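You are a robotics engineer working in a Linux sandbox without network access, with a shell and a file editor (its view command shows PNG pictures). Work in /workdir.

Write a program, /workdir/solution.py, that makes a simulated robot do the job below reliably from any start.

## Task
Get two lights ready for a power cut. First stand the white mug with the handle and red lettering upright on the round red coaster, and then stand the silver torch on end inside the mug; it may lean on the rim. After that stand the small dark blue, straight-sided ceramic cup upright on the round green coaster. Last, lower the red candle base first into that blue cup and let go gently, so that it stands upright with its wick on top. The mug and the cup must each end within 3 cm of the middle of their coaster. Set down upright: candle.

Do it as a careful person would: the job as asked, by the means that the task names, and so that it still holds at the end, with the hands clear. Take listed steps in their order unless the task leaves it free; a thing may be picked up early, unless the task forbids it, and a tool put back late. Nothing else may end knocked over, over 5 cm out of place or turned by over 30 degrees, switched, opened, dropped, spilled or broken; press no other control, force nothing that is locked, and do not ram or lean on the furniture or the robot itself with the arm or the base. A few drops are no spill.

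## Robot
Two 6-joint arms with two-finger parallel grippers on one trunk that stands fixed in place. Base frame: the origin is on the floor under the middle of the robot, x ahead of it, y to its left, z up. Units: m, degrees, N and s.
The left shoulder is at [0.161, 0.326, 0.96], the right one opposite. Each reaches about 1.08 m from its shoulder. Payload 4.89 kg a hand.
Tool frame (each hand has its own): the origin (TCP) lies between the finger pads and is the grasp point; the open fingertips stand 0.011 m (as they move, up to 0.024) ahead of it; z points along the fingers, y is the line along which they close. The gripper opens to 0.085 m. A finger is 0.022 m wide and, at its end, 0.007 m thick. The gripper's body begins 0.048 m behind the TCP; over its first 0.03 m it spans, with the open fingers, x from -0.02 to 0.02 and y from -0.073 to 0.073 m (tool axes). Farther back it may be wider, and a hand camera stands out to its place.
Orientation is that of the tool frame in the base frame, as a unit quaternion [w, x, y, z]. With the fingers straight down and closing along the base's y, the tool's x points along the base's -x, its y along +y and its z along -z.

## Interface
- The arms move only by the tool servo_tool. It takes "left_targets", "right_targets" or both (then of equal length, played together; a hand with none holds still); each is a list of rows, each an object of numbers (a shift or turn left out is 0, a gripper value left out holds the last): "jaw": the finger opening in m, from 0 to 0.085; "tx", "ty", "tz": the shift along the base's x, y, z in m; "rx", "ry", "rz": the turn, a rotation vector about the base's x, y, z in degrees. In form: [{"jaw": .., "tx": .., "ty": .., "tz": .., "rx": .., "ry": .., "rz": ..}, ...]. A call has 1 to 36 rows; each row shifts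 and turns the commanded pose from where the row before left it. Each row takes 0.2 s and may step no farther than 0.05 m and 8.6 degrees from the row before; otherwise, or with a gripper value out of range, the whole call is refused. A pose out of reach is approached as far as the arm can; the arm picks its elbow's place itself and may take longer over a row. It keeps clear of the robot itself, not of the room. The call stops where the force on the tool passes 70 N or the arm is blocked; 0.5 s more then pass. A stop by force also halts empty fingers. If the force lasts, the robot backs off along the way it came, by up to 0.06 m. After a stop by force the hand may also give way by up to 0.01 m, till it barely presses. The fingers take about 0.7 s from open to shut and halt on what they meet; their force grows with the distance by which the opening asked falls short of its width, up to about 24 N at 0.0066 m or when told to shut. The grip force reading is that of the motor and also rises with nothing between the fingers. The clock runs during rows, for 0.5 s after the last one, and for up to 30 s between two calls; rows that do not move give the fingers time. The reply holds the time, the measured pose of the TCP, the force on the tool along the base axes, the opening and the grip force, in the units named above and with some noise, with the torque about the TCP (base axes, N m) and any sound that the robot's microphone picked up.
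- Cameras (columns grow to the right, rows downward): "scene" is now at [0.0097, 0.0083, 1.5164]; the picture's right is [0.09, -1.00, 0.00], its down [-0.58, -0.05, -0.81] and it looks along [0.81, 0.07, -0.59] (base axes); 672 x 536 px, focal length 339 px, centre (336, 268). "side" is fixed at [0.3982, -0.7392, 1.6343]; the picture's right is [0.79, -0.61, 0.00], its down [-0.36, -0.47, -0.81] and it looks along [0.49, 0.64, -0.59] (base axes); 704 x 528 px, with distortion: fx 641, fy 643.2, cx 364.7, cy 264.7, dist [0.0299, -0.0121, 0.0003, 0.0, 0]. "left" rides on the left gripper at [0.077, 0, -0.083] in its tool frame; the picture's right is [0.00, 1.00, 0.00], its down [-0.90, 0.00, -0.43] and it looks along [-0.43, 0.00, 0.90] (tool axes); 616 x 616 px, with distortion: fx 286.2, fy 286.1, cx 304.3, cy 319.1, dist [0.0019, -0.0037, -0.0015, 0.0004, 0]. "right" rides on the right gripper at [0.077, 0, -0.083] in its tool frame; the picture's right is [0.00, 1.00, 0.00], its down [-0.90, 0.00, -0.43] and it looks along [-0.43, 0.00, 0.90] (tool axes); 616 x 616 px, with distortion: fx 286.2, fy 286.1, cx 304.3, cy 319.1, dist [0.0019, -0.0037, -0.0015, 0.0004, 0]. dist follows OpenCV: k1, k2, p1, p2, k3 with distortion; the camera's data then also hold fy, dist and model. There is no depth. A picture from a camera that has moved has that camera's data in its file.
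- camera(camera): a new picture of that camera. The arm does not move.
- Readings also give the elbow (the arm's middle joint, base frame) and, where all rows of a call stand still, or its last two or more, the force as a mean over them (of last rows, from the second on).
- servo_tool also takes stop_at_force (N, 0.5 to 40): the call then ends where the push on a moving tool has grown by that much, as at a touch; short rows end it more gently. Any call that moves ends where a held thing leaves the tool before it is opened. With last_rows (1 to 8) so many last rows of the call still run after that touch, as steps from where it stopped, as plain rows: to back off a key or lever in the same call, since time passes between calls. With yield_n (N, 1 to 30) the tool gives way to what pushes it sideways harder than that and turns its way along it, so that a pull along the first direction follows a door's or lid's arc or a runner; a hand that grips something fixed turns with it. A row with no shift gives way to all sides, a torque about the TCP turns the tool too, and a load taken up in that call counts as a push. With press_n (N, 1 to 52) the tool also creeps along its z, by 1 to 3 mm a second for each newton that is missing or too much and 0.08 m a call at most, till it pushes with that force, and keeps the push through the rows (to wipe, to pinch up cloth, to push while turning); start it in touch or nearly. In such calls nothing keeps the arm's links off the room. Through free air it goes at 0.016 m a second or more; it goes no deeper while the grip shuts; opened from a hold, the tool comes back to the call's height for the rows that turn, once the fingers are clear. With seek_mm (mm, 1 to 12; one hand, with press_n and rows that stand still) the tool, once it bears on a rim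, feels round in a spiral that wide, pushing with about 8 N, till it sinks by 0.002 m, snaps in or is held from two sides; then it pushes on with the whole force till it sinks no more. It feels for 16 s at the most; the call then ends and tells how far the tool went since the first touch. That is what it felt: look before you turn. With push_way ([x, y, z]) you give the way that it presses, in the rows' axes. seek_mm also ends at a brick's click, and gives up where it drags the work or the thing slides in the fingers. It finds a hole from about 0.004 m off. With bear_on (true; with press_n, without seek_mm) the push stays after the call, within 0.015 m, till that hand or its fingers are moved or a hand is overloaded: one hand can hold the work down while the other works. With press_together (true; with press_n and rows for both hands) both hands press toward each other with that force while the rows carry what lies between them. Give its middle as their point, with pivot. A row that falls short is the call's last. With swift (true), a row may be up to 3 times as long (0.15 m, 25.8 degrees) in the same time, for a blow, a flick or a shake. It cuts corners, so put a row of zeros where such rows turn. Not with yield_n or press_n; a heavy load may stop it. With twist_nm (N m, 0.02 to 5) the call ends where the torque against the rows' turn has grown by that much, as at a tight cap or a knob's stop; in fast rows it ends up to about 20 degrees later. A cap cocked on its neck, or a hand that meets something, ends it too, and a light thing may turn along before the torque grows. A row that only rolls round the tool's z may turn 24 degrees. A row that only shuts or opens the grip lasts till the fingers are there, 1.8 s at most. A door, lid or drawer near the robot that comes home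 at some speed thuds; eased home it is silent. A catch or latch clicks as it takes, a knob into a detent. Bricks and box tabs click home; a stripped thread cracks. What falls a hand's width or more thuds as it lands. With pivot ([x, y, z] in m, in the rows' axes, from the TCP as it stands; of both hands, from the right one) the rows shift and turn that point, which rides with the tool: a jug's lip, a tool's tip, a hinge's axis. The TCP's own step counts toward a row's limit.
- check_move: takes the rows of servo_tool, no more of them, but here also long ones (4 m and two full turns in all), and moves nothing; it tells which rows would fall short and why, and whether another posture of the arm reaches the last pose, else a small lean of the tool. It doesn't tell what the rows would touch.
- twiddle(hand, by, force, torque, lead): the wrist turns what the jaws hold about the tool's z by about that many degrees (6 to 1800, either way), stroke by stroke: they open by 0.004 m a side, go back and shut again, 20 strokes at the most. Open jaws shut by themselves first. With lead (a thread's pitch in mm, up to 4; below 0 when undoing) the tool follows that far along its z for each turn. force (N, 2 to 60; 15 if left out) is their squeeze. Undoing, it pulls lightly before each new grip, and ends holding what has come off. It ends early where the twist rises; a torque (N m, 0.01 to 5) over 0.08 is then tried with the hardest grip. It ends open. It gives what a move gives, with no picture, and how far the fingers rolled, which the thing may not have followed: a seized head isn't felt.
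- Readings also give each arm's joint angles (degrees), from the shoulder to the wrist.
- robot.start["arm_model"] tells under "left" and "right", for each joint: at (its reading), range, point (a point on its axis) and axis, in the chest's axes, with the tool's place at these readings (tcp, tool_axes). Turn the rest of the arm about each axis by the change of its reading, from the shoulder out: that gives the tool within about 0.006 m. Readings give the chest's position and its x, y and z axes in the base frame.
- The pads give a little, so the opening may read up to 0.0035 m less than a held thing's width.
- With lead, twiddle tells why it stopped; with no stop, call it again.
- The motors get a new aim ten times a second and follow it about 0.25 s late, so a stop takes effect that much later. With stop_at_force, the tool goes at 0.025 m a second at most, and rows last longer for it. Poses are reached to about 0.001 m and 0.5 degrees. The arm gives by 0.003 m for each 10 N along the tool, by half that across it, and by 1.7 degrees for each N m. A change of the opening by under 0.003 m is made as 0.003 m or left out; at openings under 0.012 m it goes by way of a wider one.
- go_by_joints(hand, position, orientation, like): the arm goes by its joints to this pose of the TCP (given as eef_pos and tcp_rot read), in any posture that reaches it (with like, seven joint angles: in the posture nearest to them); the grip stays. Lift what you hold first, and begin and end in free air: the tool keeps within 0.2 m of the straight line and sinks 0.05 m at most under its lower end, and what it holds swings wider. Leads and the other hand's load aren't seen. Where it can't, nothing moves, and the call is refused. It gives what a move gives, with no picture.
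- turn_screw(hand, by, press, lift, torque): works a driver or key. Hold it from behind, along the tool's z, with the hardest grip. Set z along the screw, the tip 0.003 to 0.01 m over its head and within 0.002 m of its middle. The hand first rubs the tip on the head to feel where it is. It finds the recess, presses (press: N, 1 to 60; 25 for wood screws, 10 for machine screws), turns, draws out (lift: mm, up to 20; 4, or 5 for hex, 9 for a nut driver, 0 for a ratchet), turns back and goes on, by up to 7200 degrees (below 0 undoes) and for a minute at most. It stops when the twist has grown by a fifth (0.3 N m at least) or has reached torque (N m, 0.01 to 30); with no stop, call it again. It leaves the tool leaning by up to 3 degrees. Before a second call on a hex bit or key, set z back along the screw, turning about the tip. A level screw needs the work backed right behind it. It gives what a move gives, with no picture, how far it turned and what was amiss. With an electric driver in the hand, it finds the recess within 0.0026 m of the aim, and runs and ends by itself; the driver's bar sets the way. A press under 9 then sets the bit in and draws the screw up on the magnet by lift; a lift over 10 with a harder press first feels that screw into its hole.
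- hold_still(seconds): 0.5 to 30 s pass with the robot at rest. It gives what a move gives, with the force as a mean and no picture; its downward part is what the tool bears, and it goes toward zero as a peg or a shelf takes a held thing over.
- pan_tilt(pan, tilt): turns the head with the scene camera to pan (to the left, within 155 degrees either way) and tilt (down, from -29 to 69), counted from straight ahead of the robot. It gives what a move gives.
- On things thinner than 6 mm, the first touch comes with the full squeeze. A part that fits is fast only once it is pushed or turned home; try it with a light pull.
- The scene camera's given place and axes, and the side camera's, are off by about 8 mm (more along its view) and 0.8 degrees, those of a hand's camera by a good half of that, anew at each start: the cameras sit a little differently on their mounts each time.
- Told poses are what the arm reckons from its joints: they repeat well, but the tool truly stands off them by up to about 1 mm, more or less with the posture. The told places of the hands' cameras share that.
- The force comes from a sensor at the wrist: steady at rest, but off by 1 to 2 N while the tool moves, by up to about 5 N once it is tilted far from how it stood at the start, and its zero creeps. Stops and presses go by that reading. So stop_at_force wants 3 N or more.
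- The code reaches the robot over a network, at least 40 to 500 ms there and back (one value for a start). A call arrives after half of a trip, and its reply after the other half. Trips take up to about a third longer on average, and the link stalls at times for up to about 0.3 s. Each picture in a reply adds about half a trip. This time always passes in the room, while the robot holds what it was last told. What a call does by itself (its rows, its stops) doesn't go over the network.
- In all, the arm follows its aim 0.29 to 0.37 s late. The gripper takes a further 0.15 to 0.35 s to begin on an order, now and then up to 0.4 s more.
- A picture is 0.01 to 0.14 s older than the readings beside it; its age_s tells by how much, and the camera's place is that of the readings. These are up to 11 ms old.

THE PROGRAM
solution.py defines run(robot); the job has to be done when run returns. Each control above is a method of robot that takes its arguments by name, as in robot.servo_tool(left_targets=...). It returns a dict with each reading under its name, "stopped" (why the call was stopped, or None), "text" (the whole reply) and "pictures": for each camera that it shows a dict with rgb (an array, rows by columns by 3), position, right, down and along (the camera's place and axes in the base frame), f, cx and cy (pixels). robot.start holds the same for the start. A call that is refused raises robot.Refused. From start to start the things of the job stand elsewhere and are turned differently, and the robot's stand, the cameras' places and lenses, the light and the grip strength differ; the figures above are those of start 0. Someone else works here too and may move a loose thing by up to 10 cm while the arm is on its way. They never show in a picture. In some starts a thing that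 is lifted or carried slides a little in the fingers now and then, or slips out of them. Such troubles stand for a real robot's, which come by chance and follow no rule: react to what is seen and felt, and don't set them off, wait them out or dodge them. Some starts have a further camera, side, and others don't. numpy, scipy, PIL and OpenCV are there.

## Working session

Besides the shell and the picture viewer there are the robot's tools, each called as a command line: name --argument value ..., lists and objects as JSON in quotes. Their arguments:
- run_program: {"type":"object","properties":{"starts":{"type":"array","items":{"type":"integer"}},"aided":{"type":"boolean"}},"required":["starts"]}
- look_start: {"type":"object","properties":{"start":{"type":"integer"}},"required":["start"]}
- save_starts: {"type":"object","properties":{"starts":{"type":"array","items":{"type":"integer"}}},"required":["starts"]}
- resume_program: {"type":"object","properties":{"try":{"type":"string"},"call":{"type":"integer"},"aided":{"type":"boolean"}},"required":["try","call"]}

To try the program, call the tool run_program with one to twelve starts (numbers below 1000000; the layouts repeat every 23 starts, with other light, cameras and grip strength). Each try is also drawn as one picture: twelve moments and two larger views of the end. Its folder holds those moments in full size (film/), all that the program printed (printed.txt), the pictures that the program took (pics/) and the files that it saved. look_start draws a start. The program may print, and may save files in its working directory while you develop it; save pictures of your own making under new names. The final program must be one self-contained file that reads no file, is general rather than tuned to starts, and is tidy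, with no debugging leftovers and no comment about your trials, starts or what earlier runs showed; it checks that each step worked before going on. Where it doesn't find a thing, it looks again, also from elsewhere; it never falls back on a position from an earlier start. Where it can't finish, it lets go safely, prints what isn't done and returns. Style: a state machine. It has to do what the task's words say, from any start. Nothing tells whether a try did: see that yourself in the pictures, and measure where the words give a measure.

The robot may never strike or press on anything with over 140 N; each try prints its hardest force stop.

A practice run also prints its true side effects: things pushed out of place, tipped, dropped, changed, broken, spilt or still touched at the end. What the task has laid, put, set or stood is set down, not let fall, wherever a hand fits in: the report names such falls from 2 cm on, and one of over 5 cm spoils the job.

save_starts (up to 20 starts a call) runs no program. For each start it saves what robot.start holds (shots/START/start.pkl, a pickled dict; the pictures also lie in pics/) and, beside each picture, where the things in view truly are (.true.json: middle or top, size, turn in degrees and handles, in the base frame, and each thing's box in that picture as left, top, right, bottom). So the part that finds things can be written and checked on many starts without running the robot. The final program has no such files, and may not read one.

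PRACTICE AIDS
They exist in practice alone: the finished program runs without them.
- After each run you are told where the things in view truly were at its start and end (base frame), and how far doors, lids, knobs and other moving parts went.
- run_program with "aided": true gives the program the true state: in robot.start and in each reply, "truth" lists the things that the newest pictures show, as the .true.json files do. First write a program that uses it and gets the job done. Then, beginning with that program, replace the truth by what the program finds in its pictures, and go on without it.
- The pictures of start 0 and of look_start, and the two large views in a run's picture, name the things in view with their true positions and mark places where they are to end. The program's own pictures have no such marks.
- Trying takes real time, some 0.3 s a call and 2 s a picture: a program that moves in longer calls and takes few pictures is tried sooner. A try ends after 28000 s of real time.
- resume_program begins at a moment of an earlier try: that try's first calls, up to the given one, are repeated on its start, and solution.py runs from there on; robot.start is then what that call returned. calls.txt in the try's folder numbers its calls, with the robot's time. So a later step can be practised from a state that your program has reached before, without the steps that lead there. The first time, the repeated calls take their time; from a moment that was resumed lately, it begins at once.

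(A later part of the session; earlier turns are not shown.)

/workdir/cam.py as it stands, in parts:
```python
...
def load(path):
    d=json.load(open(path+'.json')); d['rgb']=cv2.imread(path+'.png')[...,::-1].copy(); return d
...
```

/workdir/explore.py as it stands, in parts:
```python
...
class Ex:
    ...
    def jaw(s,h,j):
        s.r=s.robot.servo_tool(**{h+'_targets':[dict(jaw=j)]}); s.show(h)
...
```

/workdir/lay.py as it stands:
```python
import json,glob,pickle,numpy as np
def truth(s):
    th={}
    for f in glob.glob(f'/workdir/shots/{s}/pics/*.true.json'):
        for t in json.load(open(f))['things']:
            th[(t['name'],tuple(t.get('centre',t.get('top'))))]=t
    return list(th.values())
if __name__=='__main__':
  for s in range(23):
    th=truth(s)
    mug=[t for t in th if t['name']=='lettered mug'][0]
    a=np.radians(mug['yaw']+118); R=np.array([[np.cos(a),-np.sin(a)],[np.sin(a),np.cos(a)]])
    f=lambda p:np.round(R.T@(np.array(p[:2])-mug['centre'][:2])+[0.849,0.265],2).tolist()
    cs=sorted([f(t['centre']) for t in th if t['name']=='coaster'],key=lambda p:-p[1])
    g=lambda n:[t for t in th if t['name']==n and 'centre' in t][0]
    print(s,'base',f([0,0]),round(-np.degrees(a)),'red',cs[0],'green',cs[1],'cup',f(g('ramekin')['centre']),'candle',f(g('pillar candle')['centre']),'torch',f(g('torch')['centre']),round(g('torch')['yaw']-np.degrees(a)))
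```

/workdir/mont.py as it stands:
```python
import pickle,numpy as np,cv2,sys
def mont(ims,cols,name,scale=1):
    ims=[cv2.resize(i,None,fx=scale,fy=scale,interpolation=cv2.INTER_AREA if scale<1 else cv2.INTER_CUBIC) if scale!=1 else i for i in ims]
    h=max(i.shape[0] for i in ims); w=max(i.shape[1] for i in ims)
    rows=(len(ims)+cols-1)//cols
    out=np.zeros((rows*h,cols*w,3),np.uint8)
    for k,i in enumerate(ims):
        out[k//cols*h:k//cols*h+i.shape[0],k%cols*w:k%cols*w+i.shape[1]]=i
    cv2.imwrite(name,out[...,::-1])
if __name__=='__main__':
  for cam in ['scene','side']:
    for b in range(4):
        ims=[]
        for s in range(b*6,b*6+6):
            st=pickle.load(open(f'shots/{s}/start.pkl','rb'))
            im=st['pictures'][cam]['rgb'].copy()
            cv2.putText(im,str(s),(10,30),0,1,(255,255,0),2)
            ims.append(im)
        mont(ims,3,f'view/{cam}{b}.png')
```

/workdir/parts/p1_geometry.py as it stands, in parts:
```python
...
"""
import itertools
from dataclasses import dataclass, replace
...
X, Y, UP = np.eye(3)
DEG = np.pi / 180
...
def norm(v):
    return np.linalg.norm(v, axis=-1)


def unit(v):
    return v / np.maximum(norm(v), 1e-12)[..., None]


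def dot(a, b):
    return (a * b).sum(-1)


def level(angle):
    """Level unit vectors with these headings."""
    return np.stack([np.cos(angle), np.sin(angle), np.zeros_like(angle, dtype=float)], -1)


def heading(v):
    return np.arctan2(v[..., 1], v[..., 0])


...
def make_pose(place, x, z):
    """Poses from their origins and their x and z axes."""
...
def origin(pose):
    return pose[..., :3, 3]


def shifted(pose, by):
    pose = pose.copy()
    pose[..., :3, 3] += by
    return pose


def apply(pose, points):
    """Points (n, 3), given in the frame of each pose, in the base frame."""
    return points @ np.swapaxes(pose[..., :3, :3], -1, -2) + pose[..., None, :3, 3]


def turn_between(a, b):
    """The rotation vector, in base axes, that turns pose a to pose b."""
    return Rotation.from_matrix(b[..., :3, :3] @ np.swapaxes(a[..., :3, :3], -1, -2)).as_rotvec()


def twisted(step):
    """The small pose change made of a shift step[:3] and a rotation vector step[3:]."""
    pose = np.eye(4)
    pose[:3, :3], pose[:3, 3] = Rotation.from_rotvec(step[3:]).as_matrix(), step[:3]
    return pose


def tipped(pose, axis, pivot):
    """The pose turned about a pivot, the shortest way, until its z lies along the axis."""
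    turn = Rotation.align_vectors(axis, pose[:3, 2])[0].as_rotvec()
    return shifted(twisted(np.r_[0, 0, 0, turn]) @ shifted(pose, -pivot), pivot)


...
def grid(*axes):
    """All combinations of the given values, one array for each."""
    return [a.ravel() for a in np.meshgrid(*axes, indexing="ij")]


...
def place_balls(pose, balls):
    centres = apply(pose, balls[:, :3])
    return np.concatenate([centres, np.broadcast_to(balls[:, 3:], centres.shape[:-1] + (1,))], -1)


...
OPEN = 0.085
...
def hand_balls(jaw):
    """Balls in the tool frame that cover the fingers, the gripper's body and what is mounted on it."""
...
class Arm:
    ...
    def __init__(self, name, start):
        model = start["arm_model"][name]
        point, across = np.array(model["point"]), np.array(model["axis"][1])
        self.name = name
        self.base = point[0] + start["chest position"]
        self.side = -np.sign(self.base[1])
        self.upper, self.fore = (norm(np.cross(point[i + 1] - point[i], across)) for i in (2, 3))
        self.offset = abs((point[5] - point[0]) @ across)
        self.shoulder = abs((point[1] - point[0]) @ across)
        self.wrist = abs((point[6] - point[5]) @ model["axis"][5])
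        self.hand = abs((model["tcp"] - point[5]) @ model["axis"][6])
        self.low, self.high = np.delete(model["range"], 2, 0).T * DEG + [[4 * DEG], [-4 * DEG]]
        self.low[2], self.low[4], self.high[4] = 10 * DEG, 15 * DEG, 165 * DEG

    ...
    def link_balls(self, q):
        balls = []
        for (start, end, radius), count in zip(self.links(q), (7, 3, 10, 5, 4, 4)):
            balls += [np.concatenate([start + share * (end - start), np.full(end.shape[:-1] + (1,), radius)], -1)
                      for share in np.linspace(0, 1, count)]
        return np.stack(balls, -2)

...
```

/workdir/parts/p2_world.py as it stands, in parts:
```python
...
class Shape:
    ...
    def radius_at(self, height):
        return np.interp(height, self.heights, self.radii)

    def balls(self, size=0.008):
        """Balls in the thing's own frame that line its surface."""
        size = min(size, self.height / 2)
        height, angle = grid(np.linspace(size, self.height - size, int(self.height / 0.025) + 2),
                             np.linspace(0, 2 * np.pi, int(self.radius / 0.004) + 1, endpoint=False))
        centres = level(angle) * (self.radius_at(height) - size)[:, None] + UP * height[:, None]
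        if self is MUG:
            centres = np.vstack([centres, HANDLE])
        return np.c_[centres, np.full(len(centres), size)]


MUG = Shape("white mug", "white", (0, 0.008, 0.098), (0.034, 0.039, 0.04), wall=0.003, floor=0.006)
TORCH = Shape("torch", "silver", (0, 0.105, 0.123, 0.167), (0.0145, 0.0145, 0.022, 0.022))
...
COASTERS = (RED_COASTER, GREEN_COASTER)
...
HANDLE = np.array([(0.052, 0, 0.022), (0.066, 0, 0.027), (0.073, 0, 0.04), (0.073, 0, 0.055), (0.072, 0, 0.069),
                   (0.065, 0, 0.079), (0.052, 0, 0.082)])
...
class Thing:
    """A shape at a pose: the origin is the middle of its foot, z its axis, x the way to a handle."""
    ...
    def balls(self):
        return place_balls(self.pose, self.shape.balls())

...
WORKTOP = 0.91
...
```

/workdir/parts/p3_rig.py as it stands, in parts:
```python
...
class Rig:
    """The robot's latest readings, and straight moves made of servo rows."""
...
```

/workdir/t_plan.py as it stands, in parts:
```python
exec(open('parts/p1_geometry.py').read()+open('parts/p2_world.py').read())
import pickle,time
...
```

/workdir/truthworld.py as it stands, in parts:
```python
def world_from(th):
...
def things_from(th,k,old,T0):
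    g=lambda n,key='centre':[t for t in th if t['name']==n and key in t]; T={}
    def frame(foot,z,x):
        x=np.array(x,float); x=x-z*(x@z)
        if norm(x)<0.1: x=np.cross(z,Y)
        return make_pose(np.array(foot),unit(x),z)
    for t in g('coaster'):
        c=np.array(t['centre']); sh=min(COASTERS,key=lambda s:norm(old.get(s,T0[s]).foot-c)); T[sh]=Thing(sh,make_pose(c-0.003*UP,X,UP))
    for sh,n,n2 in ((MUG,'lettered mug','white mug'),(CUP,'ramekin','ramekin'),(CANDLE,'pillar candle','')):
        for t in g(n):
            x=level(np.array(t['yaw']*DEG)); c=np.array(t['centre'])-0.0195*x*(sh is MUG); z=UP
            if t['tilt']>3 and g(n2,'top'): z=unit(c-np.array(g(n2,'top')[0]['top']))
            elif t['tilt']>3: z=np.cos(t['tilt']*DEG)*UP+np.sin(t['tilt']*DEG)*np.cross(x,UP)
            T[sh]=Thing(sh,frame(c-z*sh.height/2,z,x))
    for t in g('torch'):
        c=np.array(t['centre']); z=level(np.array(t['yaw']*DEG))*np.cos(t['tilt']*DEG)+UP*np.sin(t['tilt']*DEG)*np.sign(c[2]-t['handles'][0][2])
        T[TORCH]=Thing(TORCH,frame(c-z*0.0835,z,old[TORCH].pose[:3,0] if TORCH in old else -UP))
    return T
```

View /workdir/view/a.png

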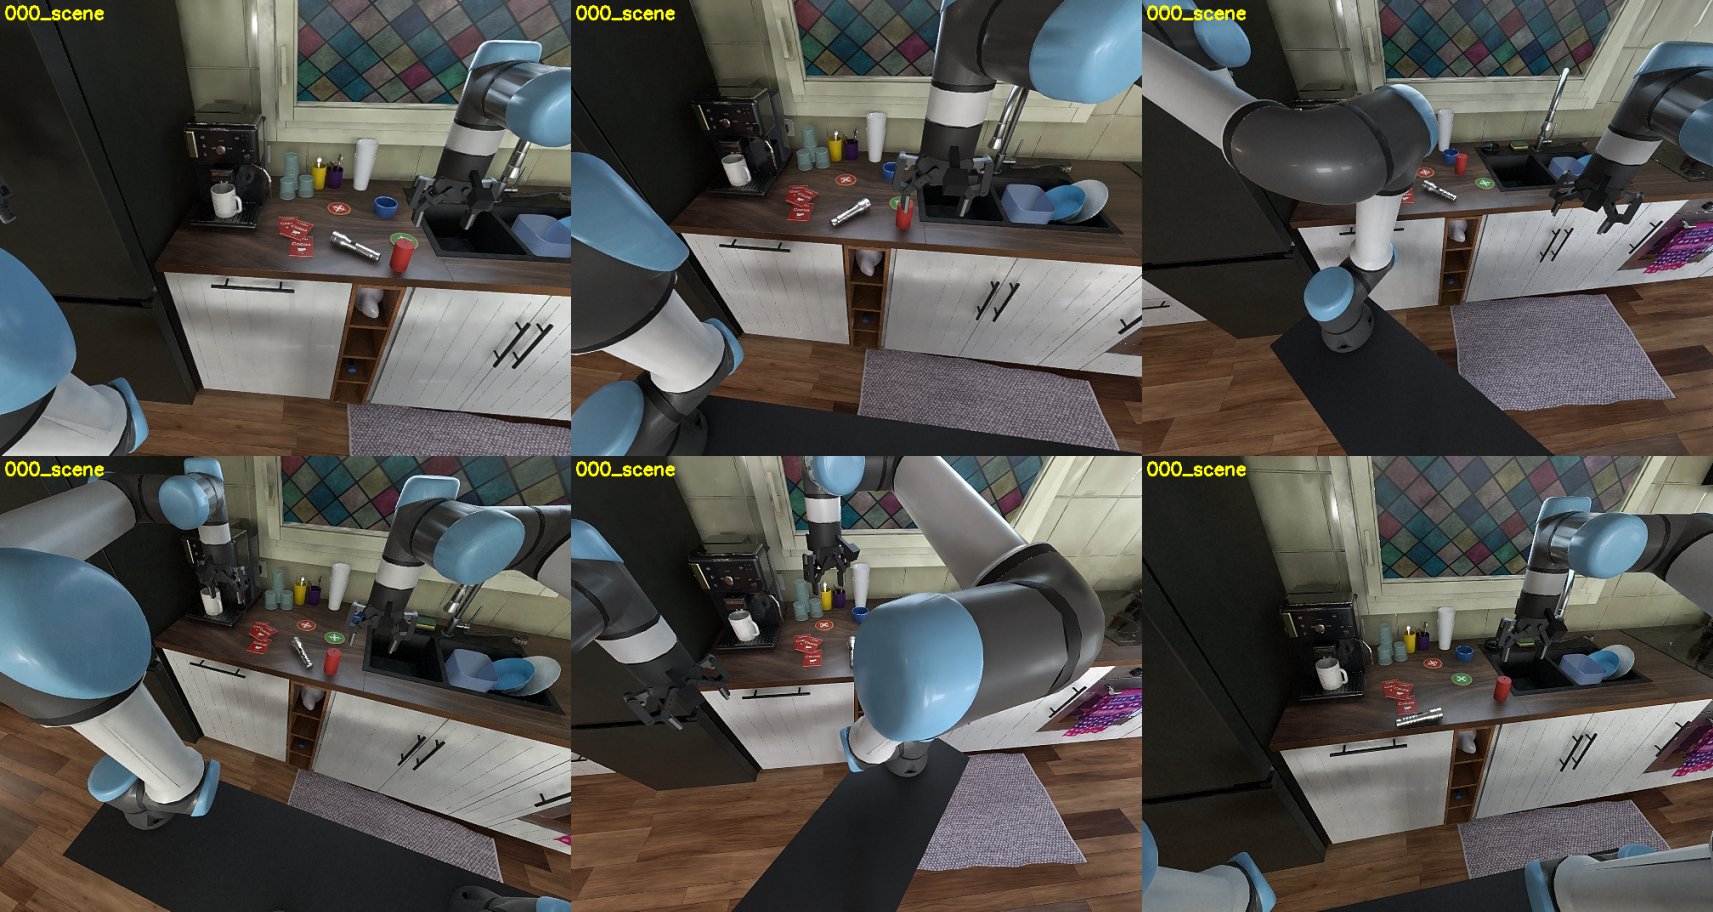

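```bash
cd /workdir && python - <<'E'
import re
s=open('parts/p1_geometry.py').read()
old=s[s.index('def twisted(step):'):s.index('def tipped(')]
new='''def twisted(step):
    """The pose changes made of shifts step[..., :3] and rotation vectors step[..., 3:]."""
    pose = np.tile(np.eye(4), step.shape[:-1] + (1, 1))
    pose[..., :3, :3] = Rotation.from_rotvec(step[..., 3:]).as_matrix()
    return shifted(pose, step[..., :3])


'''
open('parts/p1_geometry.py','w').write(s.replace(old,new))
E
cat > parts/p4a_view.py <<'E'


# ---------------------------------------------------------------- pictures

UNSEEN = 0.3  # what a hidden piece of outline scores; a clear edge scores 1, and no edge 0


def ramp(value, low, high):
    return np.clip((value - low) / (high - low), 0, 1)


def pieces(lines, count):
    """Lines (n, 2, 3), each cut into so many pieces."""
    lines = np.asarray(lines, float)
    points = lines[:, :1] + np.linspace(0, 1, count + 1)[:, None] * (lines[:, 1:] - lines[:, :1])
    return np.stack([points[:, :-1], points[:, 1:]], 2).reshape(-1, 2, 3)


class View:
    """A picture freed of lens distortion, the pose of its camera, and how near the known things in it are."""

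    def __init__(self, picture, correction=np.eye(4)):
        self.focal = np.array([picture["f"], picture.get("fy", picture["f"])])
        self.centre = np.array([picture["cx"], picture["cy"]])
        self.size = np.array(picture["rgb"].shape[1::-1])
        lens = np.vstack([np.c_[np.diag(self.focal), self.centre], UP])
        maps = cv2.initUndistortRectifyMap(lens, np.array(picture.get("dist", np.zeros(5)), float), None, lens,
                                           self.size.tolist(), cv2.CV_32FC1)
        rgb = cv2.remap(np.float32(picture["rgb"]) / 255, *maps, cv2.INTER_LINEAR, borderMode=cv2.BORDER_REPLICATE)
        self.rgb = cv2.GaussianBlur(rgb, (0, 0), 0.8)
        self.tone = np.log(self.rgb + 0.05)
        self.pose = make_pose(*(np.array(picture[key], float) for key in ("position", "right", "along"))) @ correction
        self.depth = np.full(self.size[::-1], np.inf, np.float32)

    def project(self, points):
        """The pixels and depths of points."""
        local = (points - origin(self.pose)) @ self.pose[:3, :3]
        return local[..., :2] / np.maximum(local[..., 2:], 0.005) * self.focal + self.centre, local[..., 2]

    def at(self, image, pixels):
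        column, row = (np.clip(pixels[..., i] + 0.5, 0, self.size[i] - 1).astype(int) for i in (0, 1))
        return image[row, column]

    def shows(self, pixels, depth):
        inside = ((pixels > 2) & (pixels < self.size - 3)).all(-1)
        return inside & (depth > 0.01) & (depth < self.at(self.depth, pixels))

    def behind(self, balls):
        """This view with the given balls standing in the way."""
        view, depths = copy.copy(self), np.full_like(self.depth, np.inf)
        pixels, depth = self.project(balls[:, :3])
        for i in np.argsort(-depth):
            if depth[i] > balls[i, 3] and np.abs(pixels[i]).max() < 2000:
                radius = balls[i, 3] / depth[i] * self.focal[0] * norm(balls[i, :3] - origin(self.pose)) / depth[i]
                cv2.circle(depths, np.int32(pixels[i]).tolist(), int(radius), float(depth[i]), -1)
        view.depth = np.minimum(self.depth, depths)
        return view

    def flanks(self, lines, reach):
        """Pixels a reach (m) to the left and right of each line's middle, its share of all, and if it is in sight."""
        pixels, depth = self.project(lines)
        run, middle, depth = pixels[..., 1, :] - pixels[..., 0, :], pixels.mean(-2), depth.mean(-1)
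        aside = unit(run)[..., ::-1] * (1, -1) * np.maximum(reach * self.focal[0] / np.maximum(depth, 0.03), 1.5)[..., None]
        length = norm(run) * depth.clip(0.01) ** 2 + 1e-9
        return middle + aside, middle - aside, length / length.sum(-1, keepdims=True), self.shows(middle, depth)

    def edge(self, left, right, strength=0.2):
        """How clearly an edge of any colours runs between these pixels, from 0 to 1."""
        middle, along = (left + right) / 2, (left - right)[..., ::-1] * (0.5, -0.5)
        change = [np.abs(self.at(self.tone, a) - self.at(self.tone, b)).max(-1)
                  for a, b in ((left, right), (middle + along, middle - along))]
        return np.maximum(change[0] - change[1], 0) / (change[0] + strength)


def refine(score, freedoms, reaches, count=160):
    """The best mix of some freedoms (rows of shift and turn), found by ever narrower random trials."""
    random = np.random.default_rng(0)
    mean, spread = np.zeros(len(freedoms)), np.eye(len(freedoms))
    for reach in reaches:
        trials = random.multivariate_normal(mean, spread, count)
        scores = score(twisted(trials @ freedoms), reach) - 0.004 * dot(trials, trials)
        best = trials[np.argsort(-scores)[:count // 8]]
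        spread = 0.2 * spread + 0.8 * (best - mean).T @ (best - mean) / len(best)
        mean = best.mean(0)
    return twisted(mean @ freedoms)


FINGER_EDGES = 0.001 * np.array([
    [(11.2, 43.64, -28), (11.2, 43.64, 7)], [(11.2, 48.96, 7), (11.2, 48.96, -28)],
    [(-11.17, 42.6, -26), (-11.17, 42.6, 6)], [(10.9, 15, -50), (10.9, 7.8, -50)],
    [(10.9, 7.8, -50), (10.9, 0, -52.07)], [(17.4, 32, -47), (17.4, 21.8, -59)]])


def camera_correction(view, tool):
    """How a hand's camera truly sits on its mount, from the edges of the open gripper; and how well they fit."""
    lines = pieces(np.concatenate([FINGER_EDGES, FINGER_EDGES * (1, -1, 1)]), 7)
    lines = apply(np.linalg.inv(view.pose) @ tool, lines.reshape(-1, 3))

    def score(changes, reach):
        left, right, _, seen = view.flanks(apply(view.pose @ changes, lines).reshape(len(changes), -1, 2, 3), reach)
        return np.where(seen, view.edge(left, right), UNSEEN).mean(-1)

    across, along = np.arange(-0.011, 0.0111, 0.001), np.arange(-0.018, 0.0181, 0.002)
    trials = twisted(np.c_[(*grid(across, across, along),)] @ np.eye(3, 6))
    scores = score(trials, 0.0006)
    freedoms = np.diag([0.0006, 0.0006, 0.0012, 0.002, 0.002, 0.002])
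    fits = np.array([refine(lambda changes, reach: score(changes @ trial, reach), freedoms, [0] * 8) @ trial
                     for trial in trials[np.argsort(-scores)[:4]]])
    scores = score(fits, 0)
    return np.linalg.inv(fits[scores.argmax()]), scores.max()
E
sed -i 's/^import itertools/import copy\nimport itertools/' parts/p1_geometry.py
cat > t_cal.py <<'E'
exec(''.join(open('parts/'+f).read() for f in ('p1_geometry.py','p2_world.py','p3_rig.py','p4a_view.py')))
import pickle,time
np.set_printoptions(precision=2,suppress=True,linewidth=150)
class R: pass
p,Xs,_=pickle.load(open('fing.pkl','rb')); E=[]; S=[]; t0=time.time()
for s in range(40):
    r=R(); r.start=pickle.load(open(f'shots/{s}/start.pkl','rb')); rig=Rig(r)
    for i,arm in enumerate(rig.arms):
        v=View(r.start['pictures'][arm.name]); c,sc=camera_correction(v,rig.pose(arm))
        ref=twisted(Xs[2*s+i]); P=np.array([[0,0,0.1],[0.05,-0.08,0.15],[0,0,0.38]])
        E.append(norm(apply(c,P)-apply(ref,P))*1000); S.append(sc)
        if E[-1][0]>1: print(s,arm.name,E[-1],sc,origin(c)*1000,origin(ref)*1000)
print(np.median(E,0),np.percentile(E,90,0),np.sort(S)[[0,1,2,3,8,40,-1]],(time.time()-t0)/80)
print(np.ptp([pickle.load(open(f'shots/{s}/start.pkl','rb'))['pictures']['left']['dist'] for s in range(40)],axis=0)*1000,[round(pickle.load(open(f'shots/{s}/start.pkl','rb'))['pictures']['left']['f']) for s in range(0,40,3)])
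E
python t_cal.py
```

```text
2 right [1.53 1.81 2.7 ] 0.5851947 [-0.14 -3.81  8.13] [-0.52 -2.77  8.13]
4 right [1.01 1.47 1.97] 0.53455544 [-1.09 -3.02  7.87] [-2.08 -3.28  7.02]
5 left [1.   1.68 1.76] 0.5780171 [ 0.24 -0.56 -2.92] [-0.32 -0.88 -3.43]
6 right [1.89 2.22 1.71] 0.5842334 [ 0.98 -3.67  2.87] [-0.57 -3.89  1.6 ]
7 left [1.12 1.18 1.57] 0.54929554 [-1.05  0.36 -7.18] [-1.69  1.12 -6.87]
9 right [1.3  1.82 2.16] 0.54887456 [3.47 0.64 6.99] [3.93 1.46 7.38]
10 right [1.23 1.48 2.58] 0.6006016 [ 1.4  -2.67  8.33] [ 1.99 -2.3   7.99]
11 right [1.22 1.55 0.46] 0.5068648 [-0.79 -1.31  8.82] [ 0.47 -2.19  8.53]
12 left [19.38 19.39 19.35] 0.45139953 [ 1.82 -4.61 19.28] [1.23 3.94 1.88]
12 right [1.37 1.65 2.24] 0.5040608 [5.29 6.96 1.53] [6.1  6.4  0.88]
13 right [1.02 0.75 2.66] 0.5855115 [-0.65  1.68 12.32] [-0.4   0.72 11.45]
14 right [1.26 1.25 0.61] 0.55227387 [-3.8  -0.75  0.57] [-5.31  0.31  0.28]
15 right [1.09 1.79 2.52] 0.58993816 [-1.17  2.7  10.97] [-2.06  2.37 10.12]
17 right [1.22 1.66 1.28] 0.6003333 [1.48 1.21 4.21] [0.75 2.16 4.23]
18 right [1.3  1.21 1.35] 0.5054967 [ 1.23 -1.36 -1.53] [ 1.08 -0.2  -2.07]
21 right [1.01 1.56 2.27] 0.539008 [ 2.3  -0.03 -7.81] [ 1.03  0.1  -8.7 ]
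25 right [6.17 6.09 6.21] 0.49729434 [  0.41   2.86 -17.17] [  0.67   2.4  -11.03]
26 left [1.89 2.24 3.53] 0.5486353 [ 1.41  7.64 -2.2 ] [ 1.49  6.07 -2.22]
27 right [1.24 1.18 2.17] 0.49373716 [ 1.64  4.86 -1.11] [ 1.27  4.14 -2.3 ]
29 right [1.03 1.05 3.4 ] 0.6317278 [-0.85  6.   -3.65] [-1.22  5.14 -4.34]
37 left [2.85 2.71 3.24] 0.5562295 [  1.7    2.48 -13.62] [  1.19   1.61 -10.87]
38 right [1.33 1.66 2.9 ] 0.59870327 [ 1.91 -3.82  0.31] [ 0.87 -4.04  0.03]
[0.75 0.93 1.74] [1.31 1.79 2.93] [0.45 0.49 0.5  0.5  0.51 0.56 0.65] 1.054307970404625
[0. 0. 0. 0. 0.] [286, 286, 286, 286, 286, 286, 286, 286, 286, 286, 286, 286, 286, 286]
```

```bash
cd /workdir && cat > t_cal2.py <<'E'
exec(open('t_cal.py').read().split("for s in range(40)")[0])
from mont import mont
ims=[]
for s,i in ((12,0),(25,1),(37,0),(6,1)):
    r=R(); r.start=pickle.load(open(f'shots/{s}/start.pkl','rb')); rig=Rig(r); arm=rig.arms[i]
    v=View(r.start['pictures'][arm.name]); c,sc=camera_correction(v,rig.pose(arm))
    im=cv2.resize((255*v.rgb[350:,110:510]**0.5).astype(np.uint8),None,fx=2,fy=2,interpolation=cv2.INTER_CUBIC)
    for cc,col in ((c,(255,0,0)),(twisted(Xs[2*s+i]),(0,255,0))):
        w=View(r.start['pictures'][arm.name],cc); L=pieces(np.concatenate([FINGER_EDGES,FINGER_EDGES*(1,-1,1)]),7).mean(1)
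        for q in w.project(apply(rig.pose(arm),L))[0]: cv2.circle(im,np.int32((q+0.5-(110,350))*2).tolist(),1,col,-1)
    ims.append(im)
mont(ims,2,'view/a.png')
E
python t_cal2.py
```

```text
(no output)
```

View /workdir/view/a.png

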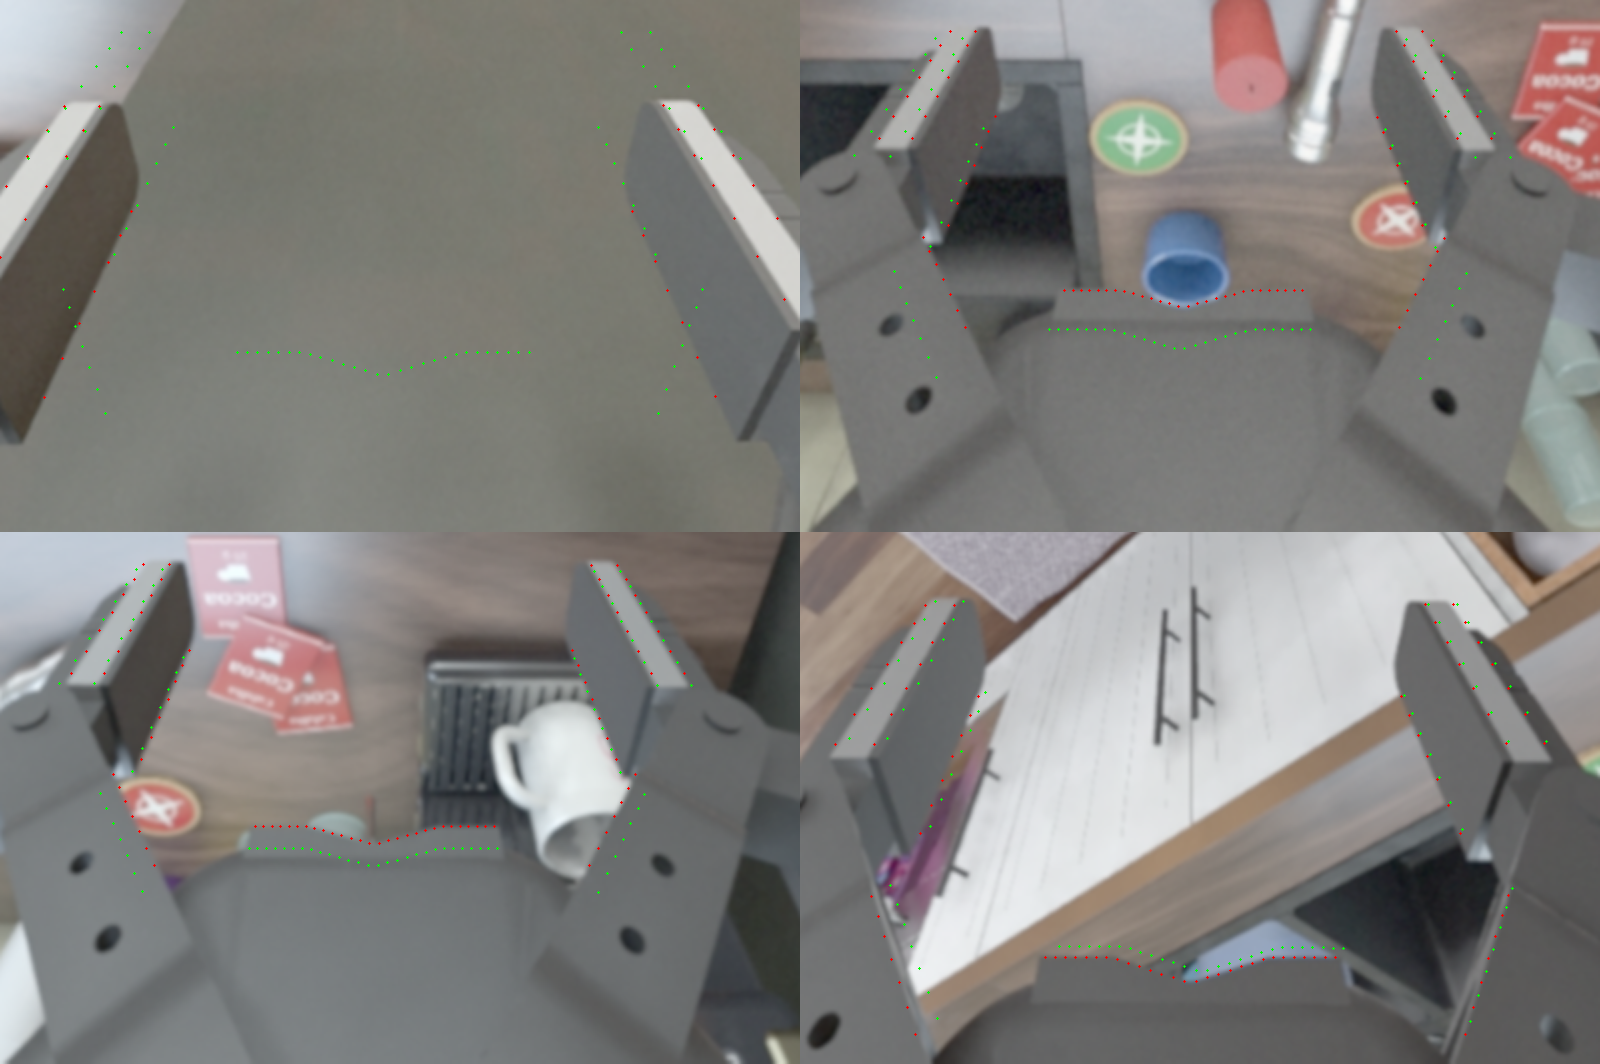

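```bash
cd /workdir && python - <<'E'
s=open('parts/p4a_view.py').read()
s=s.replace("""    [(-11.17, 42.6, -26), (-11.17, 42.6, 6)], [(10.9, 15, -50), (10.9, 7.8, -50)],
""","""    [(11.2, 44.5, 10.96), (11.2, 48, 10.96)], [(11.2, 44, -28.08), (11.2, 48.5, -28.08)],
    [(-11.17, 42.6, -26), (-11.17, 42.6, 6)], [(10.9, 15, -50), (10.9, 7.8, -50)],
""").replace("np.arange(-0.011, 0.0111, 0.001), np.arange(-0.018, 0.0181, 0.002)","np.linspace(-0.012, 0.012, 25), np.linspace(-0.026, 0.026, 27)").replace("(1, -1, 1)]), 7)","(1, -1, 1)]), 5)")
open('parts/p4a_view.py','w').write(s)
E
cat > ds.py <<'E'
# dataset helpers
import glob,os
exec(''.join(open(f).read() for f in sorted(glob.glob('/workdir/parts/p[1-4]*.py'))))
exec(open('/workdir/truthworld.py').read())
import pickle,time,sys
from mont import mont
from lay import truth as shot_truth
np.set_printoptions(precision=2,suppress=True,linewidth=170)
class R: pass
def rig_of(start):
    r=R(); r.start=start; return Rig(r)
_CAL=pickle.load(open('cal.pkl','rb')) if os.path.exists('cal.pkl') else {}
def cal(s,start):
    if s not in _CAL:
        rig=rig_of(start); _CAL[s]={a.name:camera_correction(View(start['pictures'][a.name]),rig.pose(a)) for a in rig.arms}
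        pickle.dump(_CAL,open('cal.pkl','wb'))
    return {h:c[0] for h,c in _CAL[s].items()}
def shot(s):
    st=pickle.load(open(f'shots/{s}/start.pkl','rb')); k,T=world_from(shot_truth(s)); return st,k,T,cal(s,st)
def run_data(d):
    L=pickle.load(open(d+'/log.pkl','rb')); st=L['start']; s=int(d.split('start')[-1]); k,T0=world_from(st['truth']); C=cal(s,st); T=dict(T0)
    for e in L['log']:
        e['file']=sorted(glob.glob(f"{d}/pics/*_{e['cam']}.png"))[e['index']]
        T=dict(T); T.update(things_from(e['truth'],k,T,T0)); e['T']=T; e['k']=k; e['corr']=C.get(e['cam'],np.eye(4)); e['start']=st; e['s']=s
    return L['log']
def pic(e): return dict(e['camera'],rgb=cv2.imread(e['file'])[...,::-1].copy())
RUNS=sorted(glob.glob('runs/00[78]_start*'))
E
python - <<'E'
s=open('/workdir/truthworld.py').read()
old=s[s.index("    for t in g('torch'):"):s.index("    return T\n",s.index("    for t in g('torch'):"))]
new='''    for t in g('torch'):
        c=np.array(t['centre']); d=unit(c-np.array(t['handles'][0])); a=level(np.array(t['yaw']*DEG))*np.cos(t['tilt']*DEG); b=UP*np.sin(t['tilt']*DEG)
        z=max((i*a+j*b for i in(1,-1) for j in (1,-1)),key=lambda z:z@d)
        if t['tilt']<1: z=unit(z+0.06*UP); c=c-0.0025*UP
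        T[TORCH]=Thing(TORCH,frame(c-z*0.0835,z,old[TORCH].pose[:3,0] if TORCH in old else -UP))
'''
open('/workdir/truthworld.py','w').write(s.replace(old,new))
E
cat > t_mos.py <<'E'
exec(open('ds.py').read())
def ortho(v,k,P):
    uv,z=v.project(apply(k.frame,P.reshape(-1,3))); ok=v.shows(uv,z); out=v.at(v.rgb,uv)**0.6; out[~ok]=np.nan
    return out.reshape(P.shape)
x,y=np.meshgrid(np.arange(0.7,-0.1,-0.001),np.arange(0.1,-1.2,-0.001),indexing='ij'); Ptop=np.stack([x,y,0*x],-1)
z,y=np.meshgrid(np.arange(0.1,-0.95,-0.002),np.arange(0.2,-2.0,-0.002),indexing='ij'); Pf=np.stack([0*z+0.023,y,z],-1)
A=[];B=[]
for s in range(40):
    st,k,T,C=shot(s); rig=rig_of(st)
    for a in rig.arms:
        v=View(st['pictures'][a.name],C[a.name]).behind(place_balls(rig.pose(a),hand_balls(OPEN)))
        if s<23: A.append(ortho(v,k,Ptop).astype(np.float16))
        if k.local(origin(v.pose))[0]<-0.1: B.append(ortho(v,k,Pf).astype(np.float16))
print(len(B),sorted(round(float(c[1]),2) for v in _CAL.values() for c in v.values())[:8])
import warnings; warnings.simplefilter('ignore')
def med(A): return np.concatenate([np.nan_to_num(np.nanmedian(np.array([a[i:i+100] for a in A],np.float32),0)) for i in range(0,len(A[0]),100)])
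a=(255*med(A)).astype(np.uint8); b=(255*med(B)).astype(np.uint8)
for i in range(0,1300,100): cv2.putText(a,'%.1f'%(0.1-i/1000),(i,795),0,0.4,(255,255,0)); cv2.line(a,(i,780),(i,800),(255,255,0))
for i in range(0,800,100): cv2.putText(a,'%.1f'%(0.7-i/1000),(0,i),0,0.4,(255,255,0)); cv2.line(a,(0,i),(20,i),(255,255,0))
for i in range(0,1100,100): cv2.putText(b,'%.1f'%(0.2-i/500),(i,520),0,0.4,(255,255,0)); cv2.line(b,(i,505),(i,525),(255,255,0))
for i in range(0,525,50): cv2.putText(b,'%.1f'%(0.1-i/500),(0,i),0,0.4,(255,255,0)); cv2.line(b,(0,i),(20,i),(255,255,0))
out=np.zeros((1325,1300,3),np.uint8); out[:a.shape[0],:a.shape[1]]=a[:,:1300]; out[800:,:b.shape[1]]=b[:525]
cv2.imwrite('view/a.png',out[...,::-1])
E
time python t_mos.py
```

```text
72 [0.44, 0.46, 0.47, 0.47, 0.49, 0.49, 0.49, 0.49]
real	1m40.422s
user	1m41.934s
sys	0m11.059s
```

View /workdir/view/a.png

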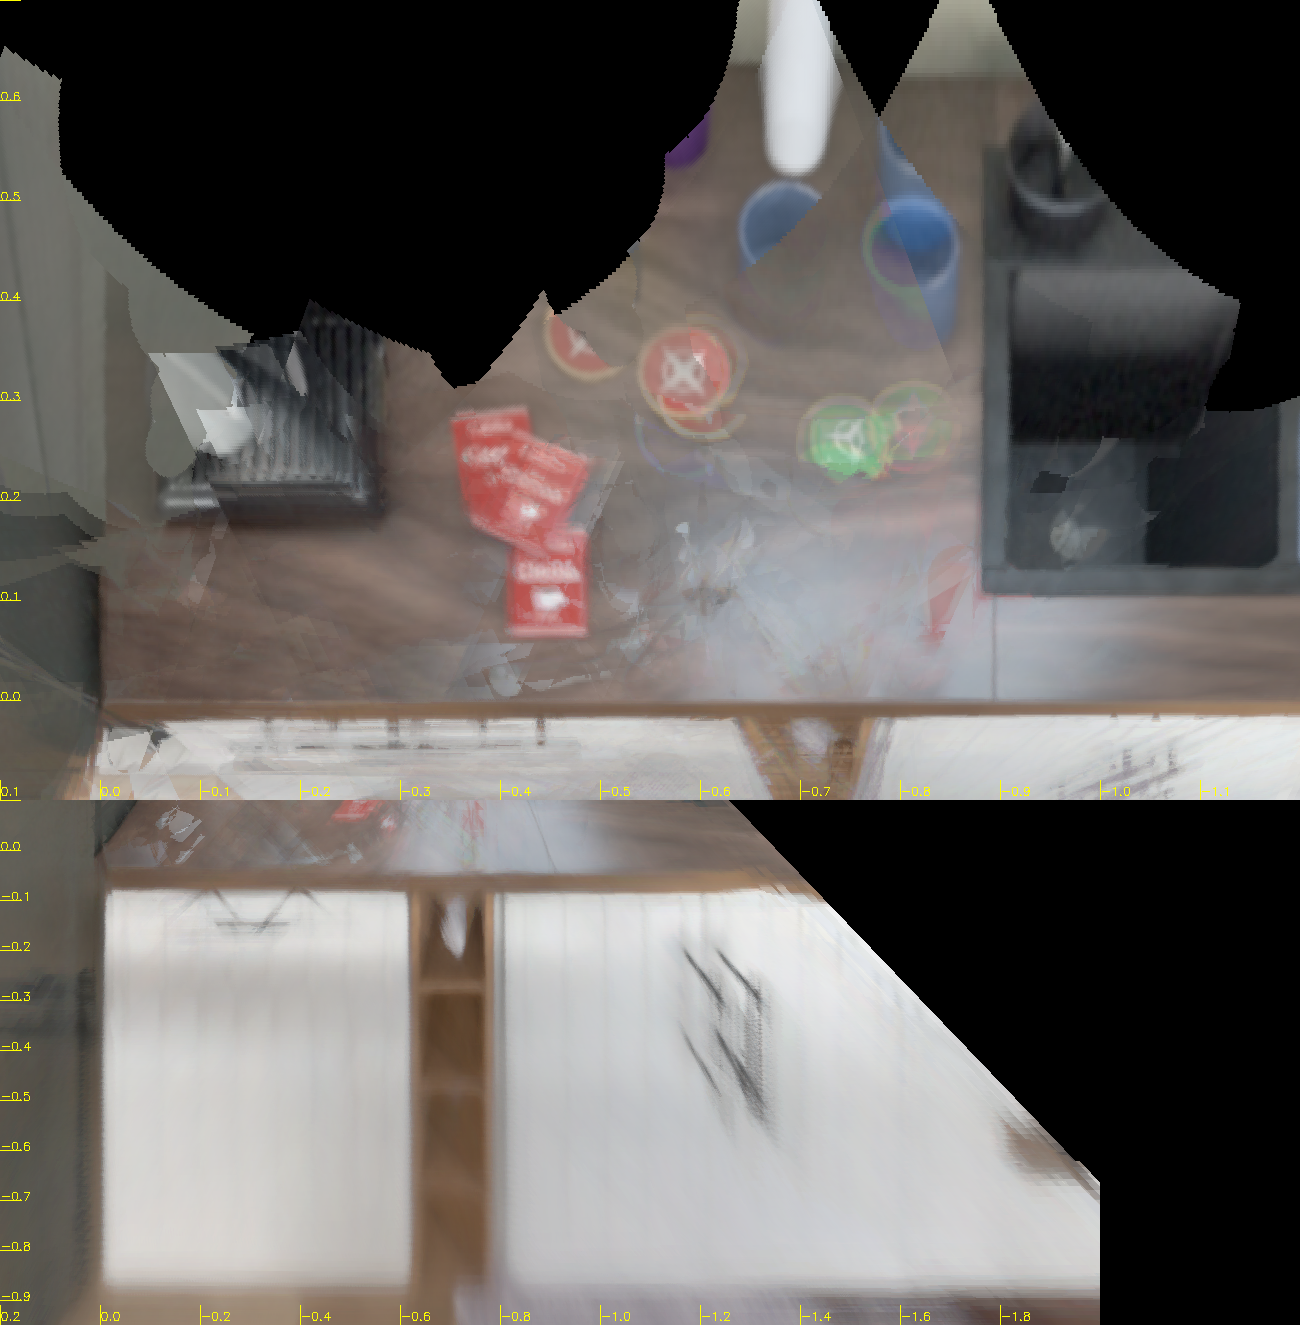

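```bash
cd /workdir && sed -i 's/depth.clip(0.01) \*\* 2 + 1e-9/depth.clip(0.01) + 1e-9/' parts/p4a_view.py && cat > parts/p4b_kitchen.py <<'E'


# Edges in the kitchen's frame. Seen from the front, the pale doors lie to the left of each door edge.
DOOR_EDGES = pieces([
    [(0, -0.615, -0.04), (0, -0.01, -0.04)], [(0, -1.5, -0.04), (0, -0.79, -0.04)],
    [(0.023, -0.01, -0.12), (0.023, -0.01, -0.85)], [(0.023, -0.615, -0.85), (0.023, -0.615, -0.12)],
    [(0.023, -0.79, -0.12), (0.023, -0.79, -0.85)], [(0.625, -0.3, 0), (0.625, -1.0, 0)]], 12)
TOP_EDGES = pieces([
    [(-0.002, 0, 0), (-0.002, -0.45, 0)], [(-0.002, -0.45, 0), (-0.002, -0.9, 0)], [(0, 0, 0), (0.25, 0, 0)],
    [(0.105, -0.882, 0), (0.55, -0.882, 0)], [(0.105, -0.882, 0), (0.105, -1.2, 0)]], 12)


def kitchen_fit(views, frames, reach):
    """How well the furniture's edges show in the views, for each frame. The head's camera counts for less."""
    total = 0
    for view, weight in views:
        for lines in (DOOR_EDGES, TOP_EDGES)[:1 + (reach < 0.02)]:
            left, right, _, seen = view.flanks(apply(frames, lines.reshape(-1, 3)).reshape(len(frames), -1, 2, 3), reach)
            paler = view.at(view.tone[..., 2], left) - view.at(view.tone[..., 2], right)
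            clear = paler / (np.abs(paler) + 0.3) if lines is DOOR_EDGES else view.edge(left, right)
            total += weight * (seen * (clear - 0.15)).mean(-1)
    return total


def settle_kitchen(views, frame, spread):
    freedoms = np.eye(6)[[0, 1, 5]] * spread
    reaches = np.geomspace(spread, 0.002, 9)
    return frame @ refine(lambda changes, reach: kitchen_fit(views, frame @ changes, reach), freedoms, reaches)


def locate_kitchen(views):
    """The kitchen's frame and how well it fits, from a search over all stands in front of the worktop."""
    away, along = grid(np.arange(0.35, 1.05, 0.025), np.arange(-0.2, 1.4, 0.03))
    frames = np.array([make_pose(np.zeros(3), level(turn), UP) @ make_pose(np.c_[away, along, 0 * away + WORKTOP], X, UP)
                       for turn in np.arange(-75, 76, 3) * DEG])
    scores = np.array([kitchen_fit([(view, 1) for view, _ in views], batch, 0.03) for batch in frames])
    best = frames.reshape(-1, 4, 4)[np.argsort(-scores.ravel())[:30:6]]
    fits = np.array([settle_kitchen(views, frame, 0.025) for frame in best])
    scores = kitchen_fit(views, fits, 0.005)
    return fits[scores.argmax()], scores.max()
E
cat > t_kit.py <<'E'
exec(open('ds.py').read())
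def robot_balls(rig):
    return np.vstack([b for a in rig.arms for b in (a.link_balls(np.delete(rig.readings[f"{a.name}_joint angles"],2)*DEG),place_balls(rig.pose(a),hand_balls(rig.jaw(a))))])
def start_views(st,C):
    B=robot_balls(rig_of(st))
    return [(View(st['pictures'][n],C.get(n,np.eye(4))).behind(B),1 if n in C else 0.3) for n in ('scene','left','right')]
if __name__=='__main__':
  for s in range(int(sys.argv[1]),40,2):
    st,k,T,C=shot(s); V=start_views(st,C); t0=time.time()
    f,sc=locate_kitchen(V); P=np.array([[0.24,-0.17,0]])
    print(s,(k.local(apply(f,P))-P)[0,:2]*1000,'%.2f'%(turn_between(k.frame,f)[2]/DEG),'sc %.2f true %.2f'%(sc,kitchen_fit(V,k.frame[None],0.005)[0]),'%.1fs'%(time.time()-t0))
E
python t_kit.py 0 > /tmp/a.txt & python t_kit.py 1 > /tmp/b.txt; wait; paste /tmp/a.txt /tmp/b.txt
```

```text
0 [-1.56  9.52] 0.12 sc 0.95 true 0.73 5.9s	1 [-5.7 23.9] 0.39 sc 0.48 true 0.35 5.8s
2 [-10.16  -2.16] 0.36 sc 0.98 true 0.81 5.6s	3 [-0.26  0.11] 0.04 sc 1.19 true 1.17 5.4s
4 [-1.08 -0.75] 0.39 sc 0.69 true 0.68 5.6s	5 [-2.6   2.01] 0.64 sc 1.06 true 0.90 5.3s
6 [-2.37  0.77] 0.40 sc 0.59 true 0.56 5.5s	7 [2.95 0.1 ] 0.08 sc 1.10 true 1.00 5.3s
8 [-4.69  1.78] -0.51 sc 0.73 true 0.62 5.4s	9 [-3.    2.59] 0.33 sc 0.77 true 0.72 5.2s
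10 [-5.1   2.46] 0.46 sc 1.11 true 1.01 5.5s	11 [ 0.36 21.4 ] 0.09 sc 0.79 true 0.61 5.3s
12 [-0.11  4.31] -0.01 sc 0.82 true 0.78 5.6s	13 [-3.81  0.39] 0.14 sc 0.88 true 0.82 5.3s
14 [-0.02  2.09] 0.06 sc 1.12 true 1.08 5.6s	15 [3.27 2.82] -0.18 sc 0.64 true 0.59 5.5s
16 [-0.23  5.53] -0.04 sc 0.69 true 0.63 5.3s	17 [ 0.16 -3.37] -0.30 sc 0.72 true 0.61 5.3s
18 [-0.38  0.68] -0.10 sc 0.97 true 0.95 5.3s	19 [-0.7   1.35] 0.35 sc 1.41 true 1.29 5.3s
20 [-3.27 -3.27] 0.21 sc 1.16 true 0.98 5.2s	21 [-1.86 -0.4 ] 0.44 sc 1.29 true 1.21 5.1s
22 [-10.39  -0.7 ] 0.68 sc 0.95 true 0.76 5.3s	23 [-1.51  5.55] 0.18 sc 0.98 true 0.91 5.1s
24 [-0.94  0.12] 0.03 sc 1.10 true 1.08 5.3s	25 [-2.86  1.72] 0.15 sc 0.87 true 0.81 5.2s
26 [-1.92 -2.98] 0.02 sc 0.51 true 0.48 5.3s	27 [-4.24  2.04] 0.31 sc 1.26 true 1.15 5.2s
28 [-7.34  8.94] 0.71 sc 0.84 true 0.61 5.3s	29 [2.92 1.8 ] -0.49 sc 0.68 true 0.62 5.1s
30 [-0.65 -0.6 ] -0.07 sc 1.04 true 1.00 5.3s	31 [-1.99 -2.07] 0.44 sc 0.86 true 0.83 5.1s
32 [ -1.2  -20.97] -0.81 sc 0.51 true 0.41 5.3s	33 [-2.12  6.63] 0.24 sc 0.77 true 0.67 5.0s
34 [ 0.92 -1.45] 0.20 sc 0.95 true 0.90 5.2s	35 [-2.3  -5.72] 0.07 sc 0.78 true 0.66 5.1s
36 [-0.42  0.91] -0.08 sc 0.83 true 0.80 5.3s	37 [-2.6  -0.62] 0.57 sc 0.87 true 0.77 5.2s
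38 [ -0.73 -10.15] 0.03 sc 0.67 true 0.61 5.2s	39 [-7.16  7.35] 0.58 sc 0.70 true 0.40 5.2s
```

```bash
cd /workdir
cat > parts/p4c_things.py <<'E'


def outline(shape, poses, eye, count=10):
    """The silhouette of a shape at each pose, seen from the eye, as lines that have the thing on their left."""
    eye = ((eye - origin(poses))[:, None] @ poses[:, :3, :3])[:, 0]
    heights = np.linspace(0, shape.height, count + 1)
    radii, share = shape.radius_at(heights), np.linspace(0, 1, count + 3)[1:-1]
    limb = np.arccos(np.clip((radii + np.gradient(radii, heights) * (eye[:, 2:] - heights)) / norm(eye[:, None, :2]), -1, 1))
    foot_from = np.where(eye[:, 2:] > 0, 0, 2 * np.pi) - limb[:, :1]
    top_to = np.where(eye[:, 2:] > shape.height, 2 * np.pi, 0) - limb[:, -1:]
    angle = np.hstack([limb, limb[:, -1:] + share * (top_to - limb[:, -1:]),
                       -limb[:, ::-1], foot_from + share * (limb[:, :1] - foot_from)])
    height = np.r_[heights, 0 * share + shape.height, heights[::-1], 0 * share]
    points = apply(poses, level(angle + heading(eye)[:, None]) * shape.radius_at(height)[:, None] + UP * height[:, None])
    return np.stack([points, np.roll(points, -1, 1)], 2)
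E
python - <<'E'
s=open('/workdir/parts/p2_world.py').read()
s=s.replace('(0, 0.008, 0.098), (0.034, 0.039, 0.04)','(0, 0.098), (0.038, 0.04)')
s=s.replace('''    def balls(self, size=0.008):
        """Balls in the thing's own frame that line its surface."""
        size = min(size, self.height / 2)
        height, angle = grid(np.linspace(size, self.height - size, int(self.height / 0.025) + 2),
                             np.linspace(0, 2 * np.pi, int(self.radius / 0.004) + 1, endpoint=False))
''','''    def balls(self, size=0.008, spacing=0.025):
        """Balls in the thing's own frame that line its surface."""
        size = min(size, self.height / 2)
        height, angle = grid(np.linspace(size, self.height - size, int(self.height / spacing) + 2),
                             np.linspace(0, 2 * np.pi, int(2 * np.pi * self.radius / spacing) + 1, endpoint=False))
''')
open('/workdir/parts/p2_world.py','w').write(s)
E
cat > t_ov.py <<'E'
exec(open('ds.py').read())
def robot_balls(rd,rig):
    rig.readings=rd
    return np.vstack([b for a in rig.arms for b in (a.link_balls(np.delete(rig.readings[f"{a.name}_joint angles"],2)*DEG),place_balls(rig.pose(a),hand_balls(rig.jaw(a))))])
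def view_of(e):
    return View(pic(e),e['corr']).behind(robot_balls(e['readings'],rig_of(e['start'])))
def cover(T,but): return np.vstack([place_balls(t.pose,sh.balls(0.004,0.005)) for sh,t in T.items() if sh is not but and sh not in COASTERS]+[np.zeros((0,4))])
def draw(v,T,im,col=(0,255,0),k=1):
    for sh,t in T.items():
        w=v.behind(cover(T,sh)); L=outline(sh,t.pose[None],origin(v.pose))[0]; l,r,_,seen=w.flanks(L,0.002)
        for q,ok in zip(v.project(L[:,0])[0],seen):
            if np.abs(q).max()<2000: cv2.circle(im,np.int32((q+.5)*k).tolist(),2,col if ok else (255,0,255),-1)
        if sh is MUG:
            for q in v.project(apply(t.pose,HANDLE))[0]: cv2.circle(im,np.int32((q+.5)*k).tolist(),2,(0,0,255),-1)
if __name__=='__main__':
    L=run_data(sys.argv[1]); ims=[]
    for i in sys.argv[2:]:
        e=L[int(i)-1]; v=view_of(e); im=(255*v.rgb**0.8).astype(np.uint8); im[np.isfinite(v.depth),2]=np.minimum(im[np.isfinite(v.depth),2].astype(int)+70,255); draw(v,e['T'],im); ims.append(im)
    mont(ims,3,'view/a.png')
E
python t_ov.py runs/008_start24 1 4 6 11 21 30
```

```text
(no output)
```

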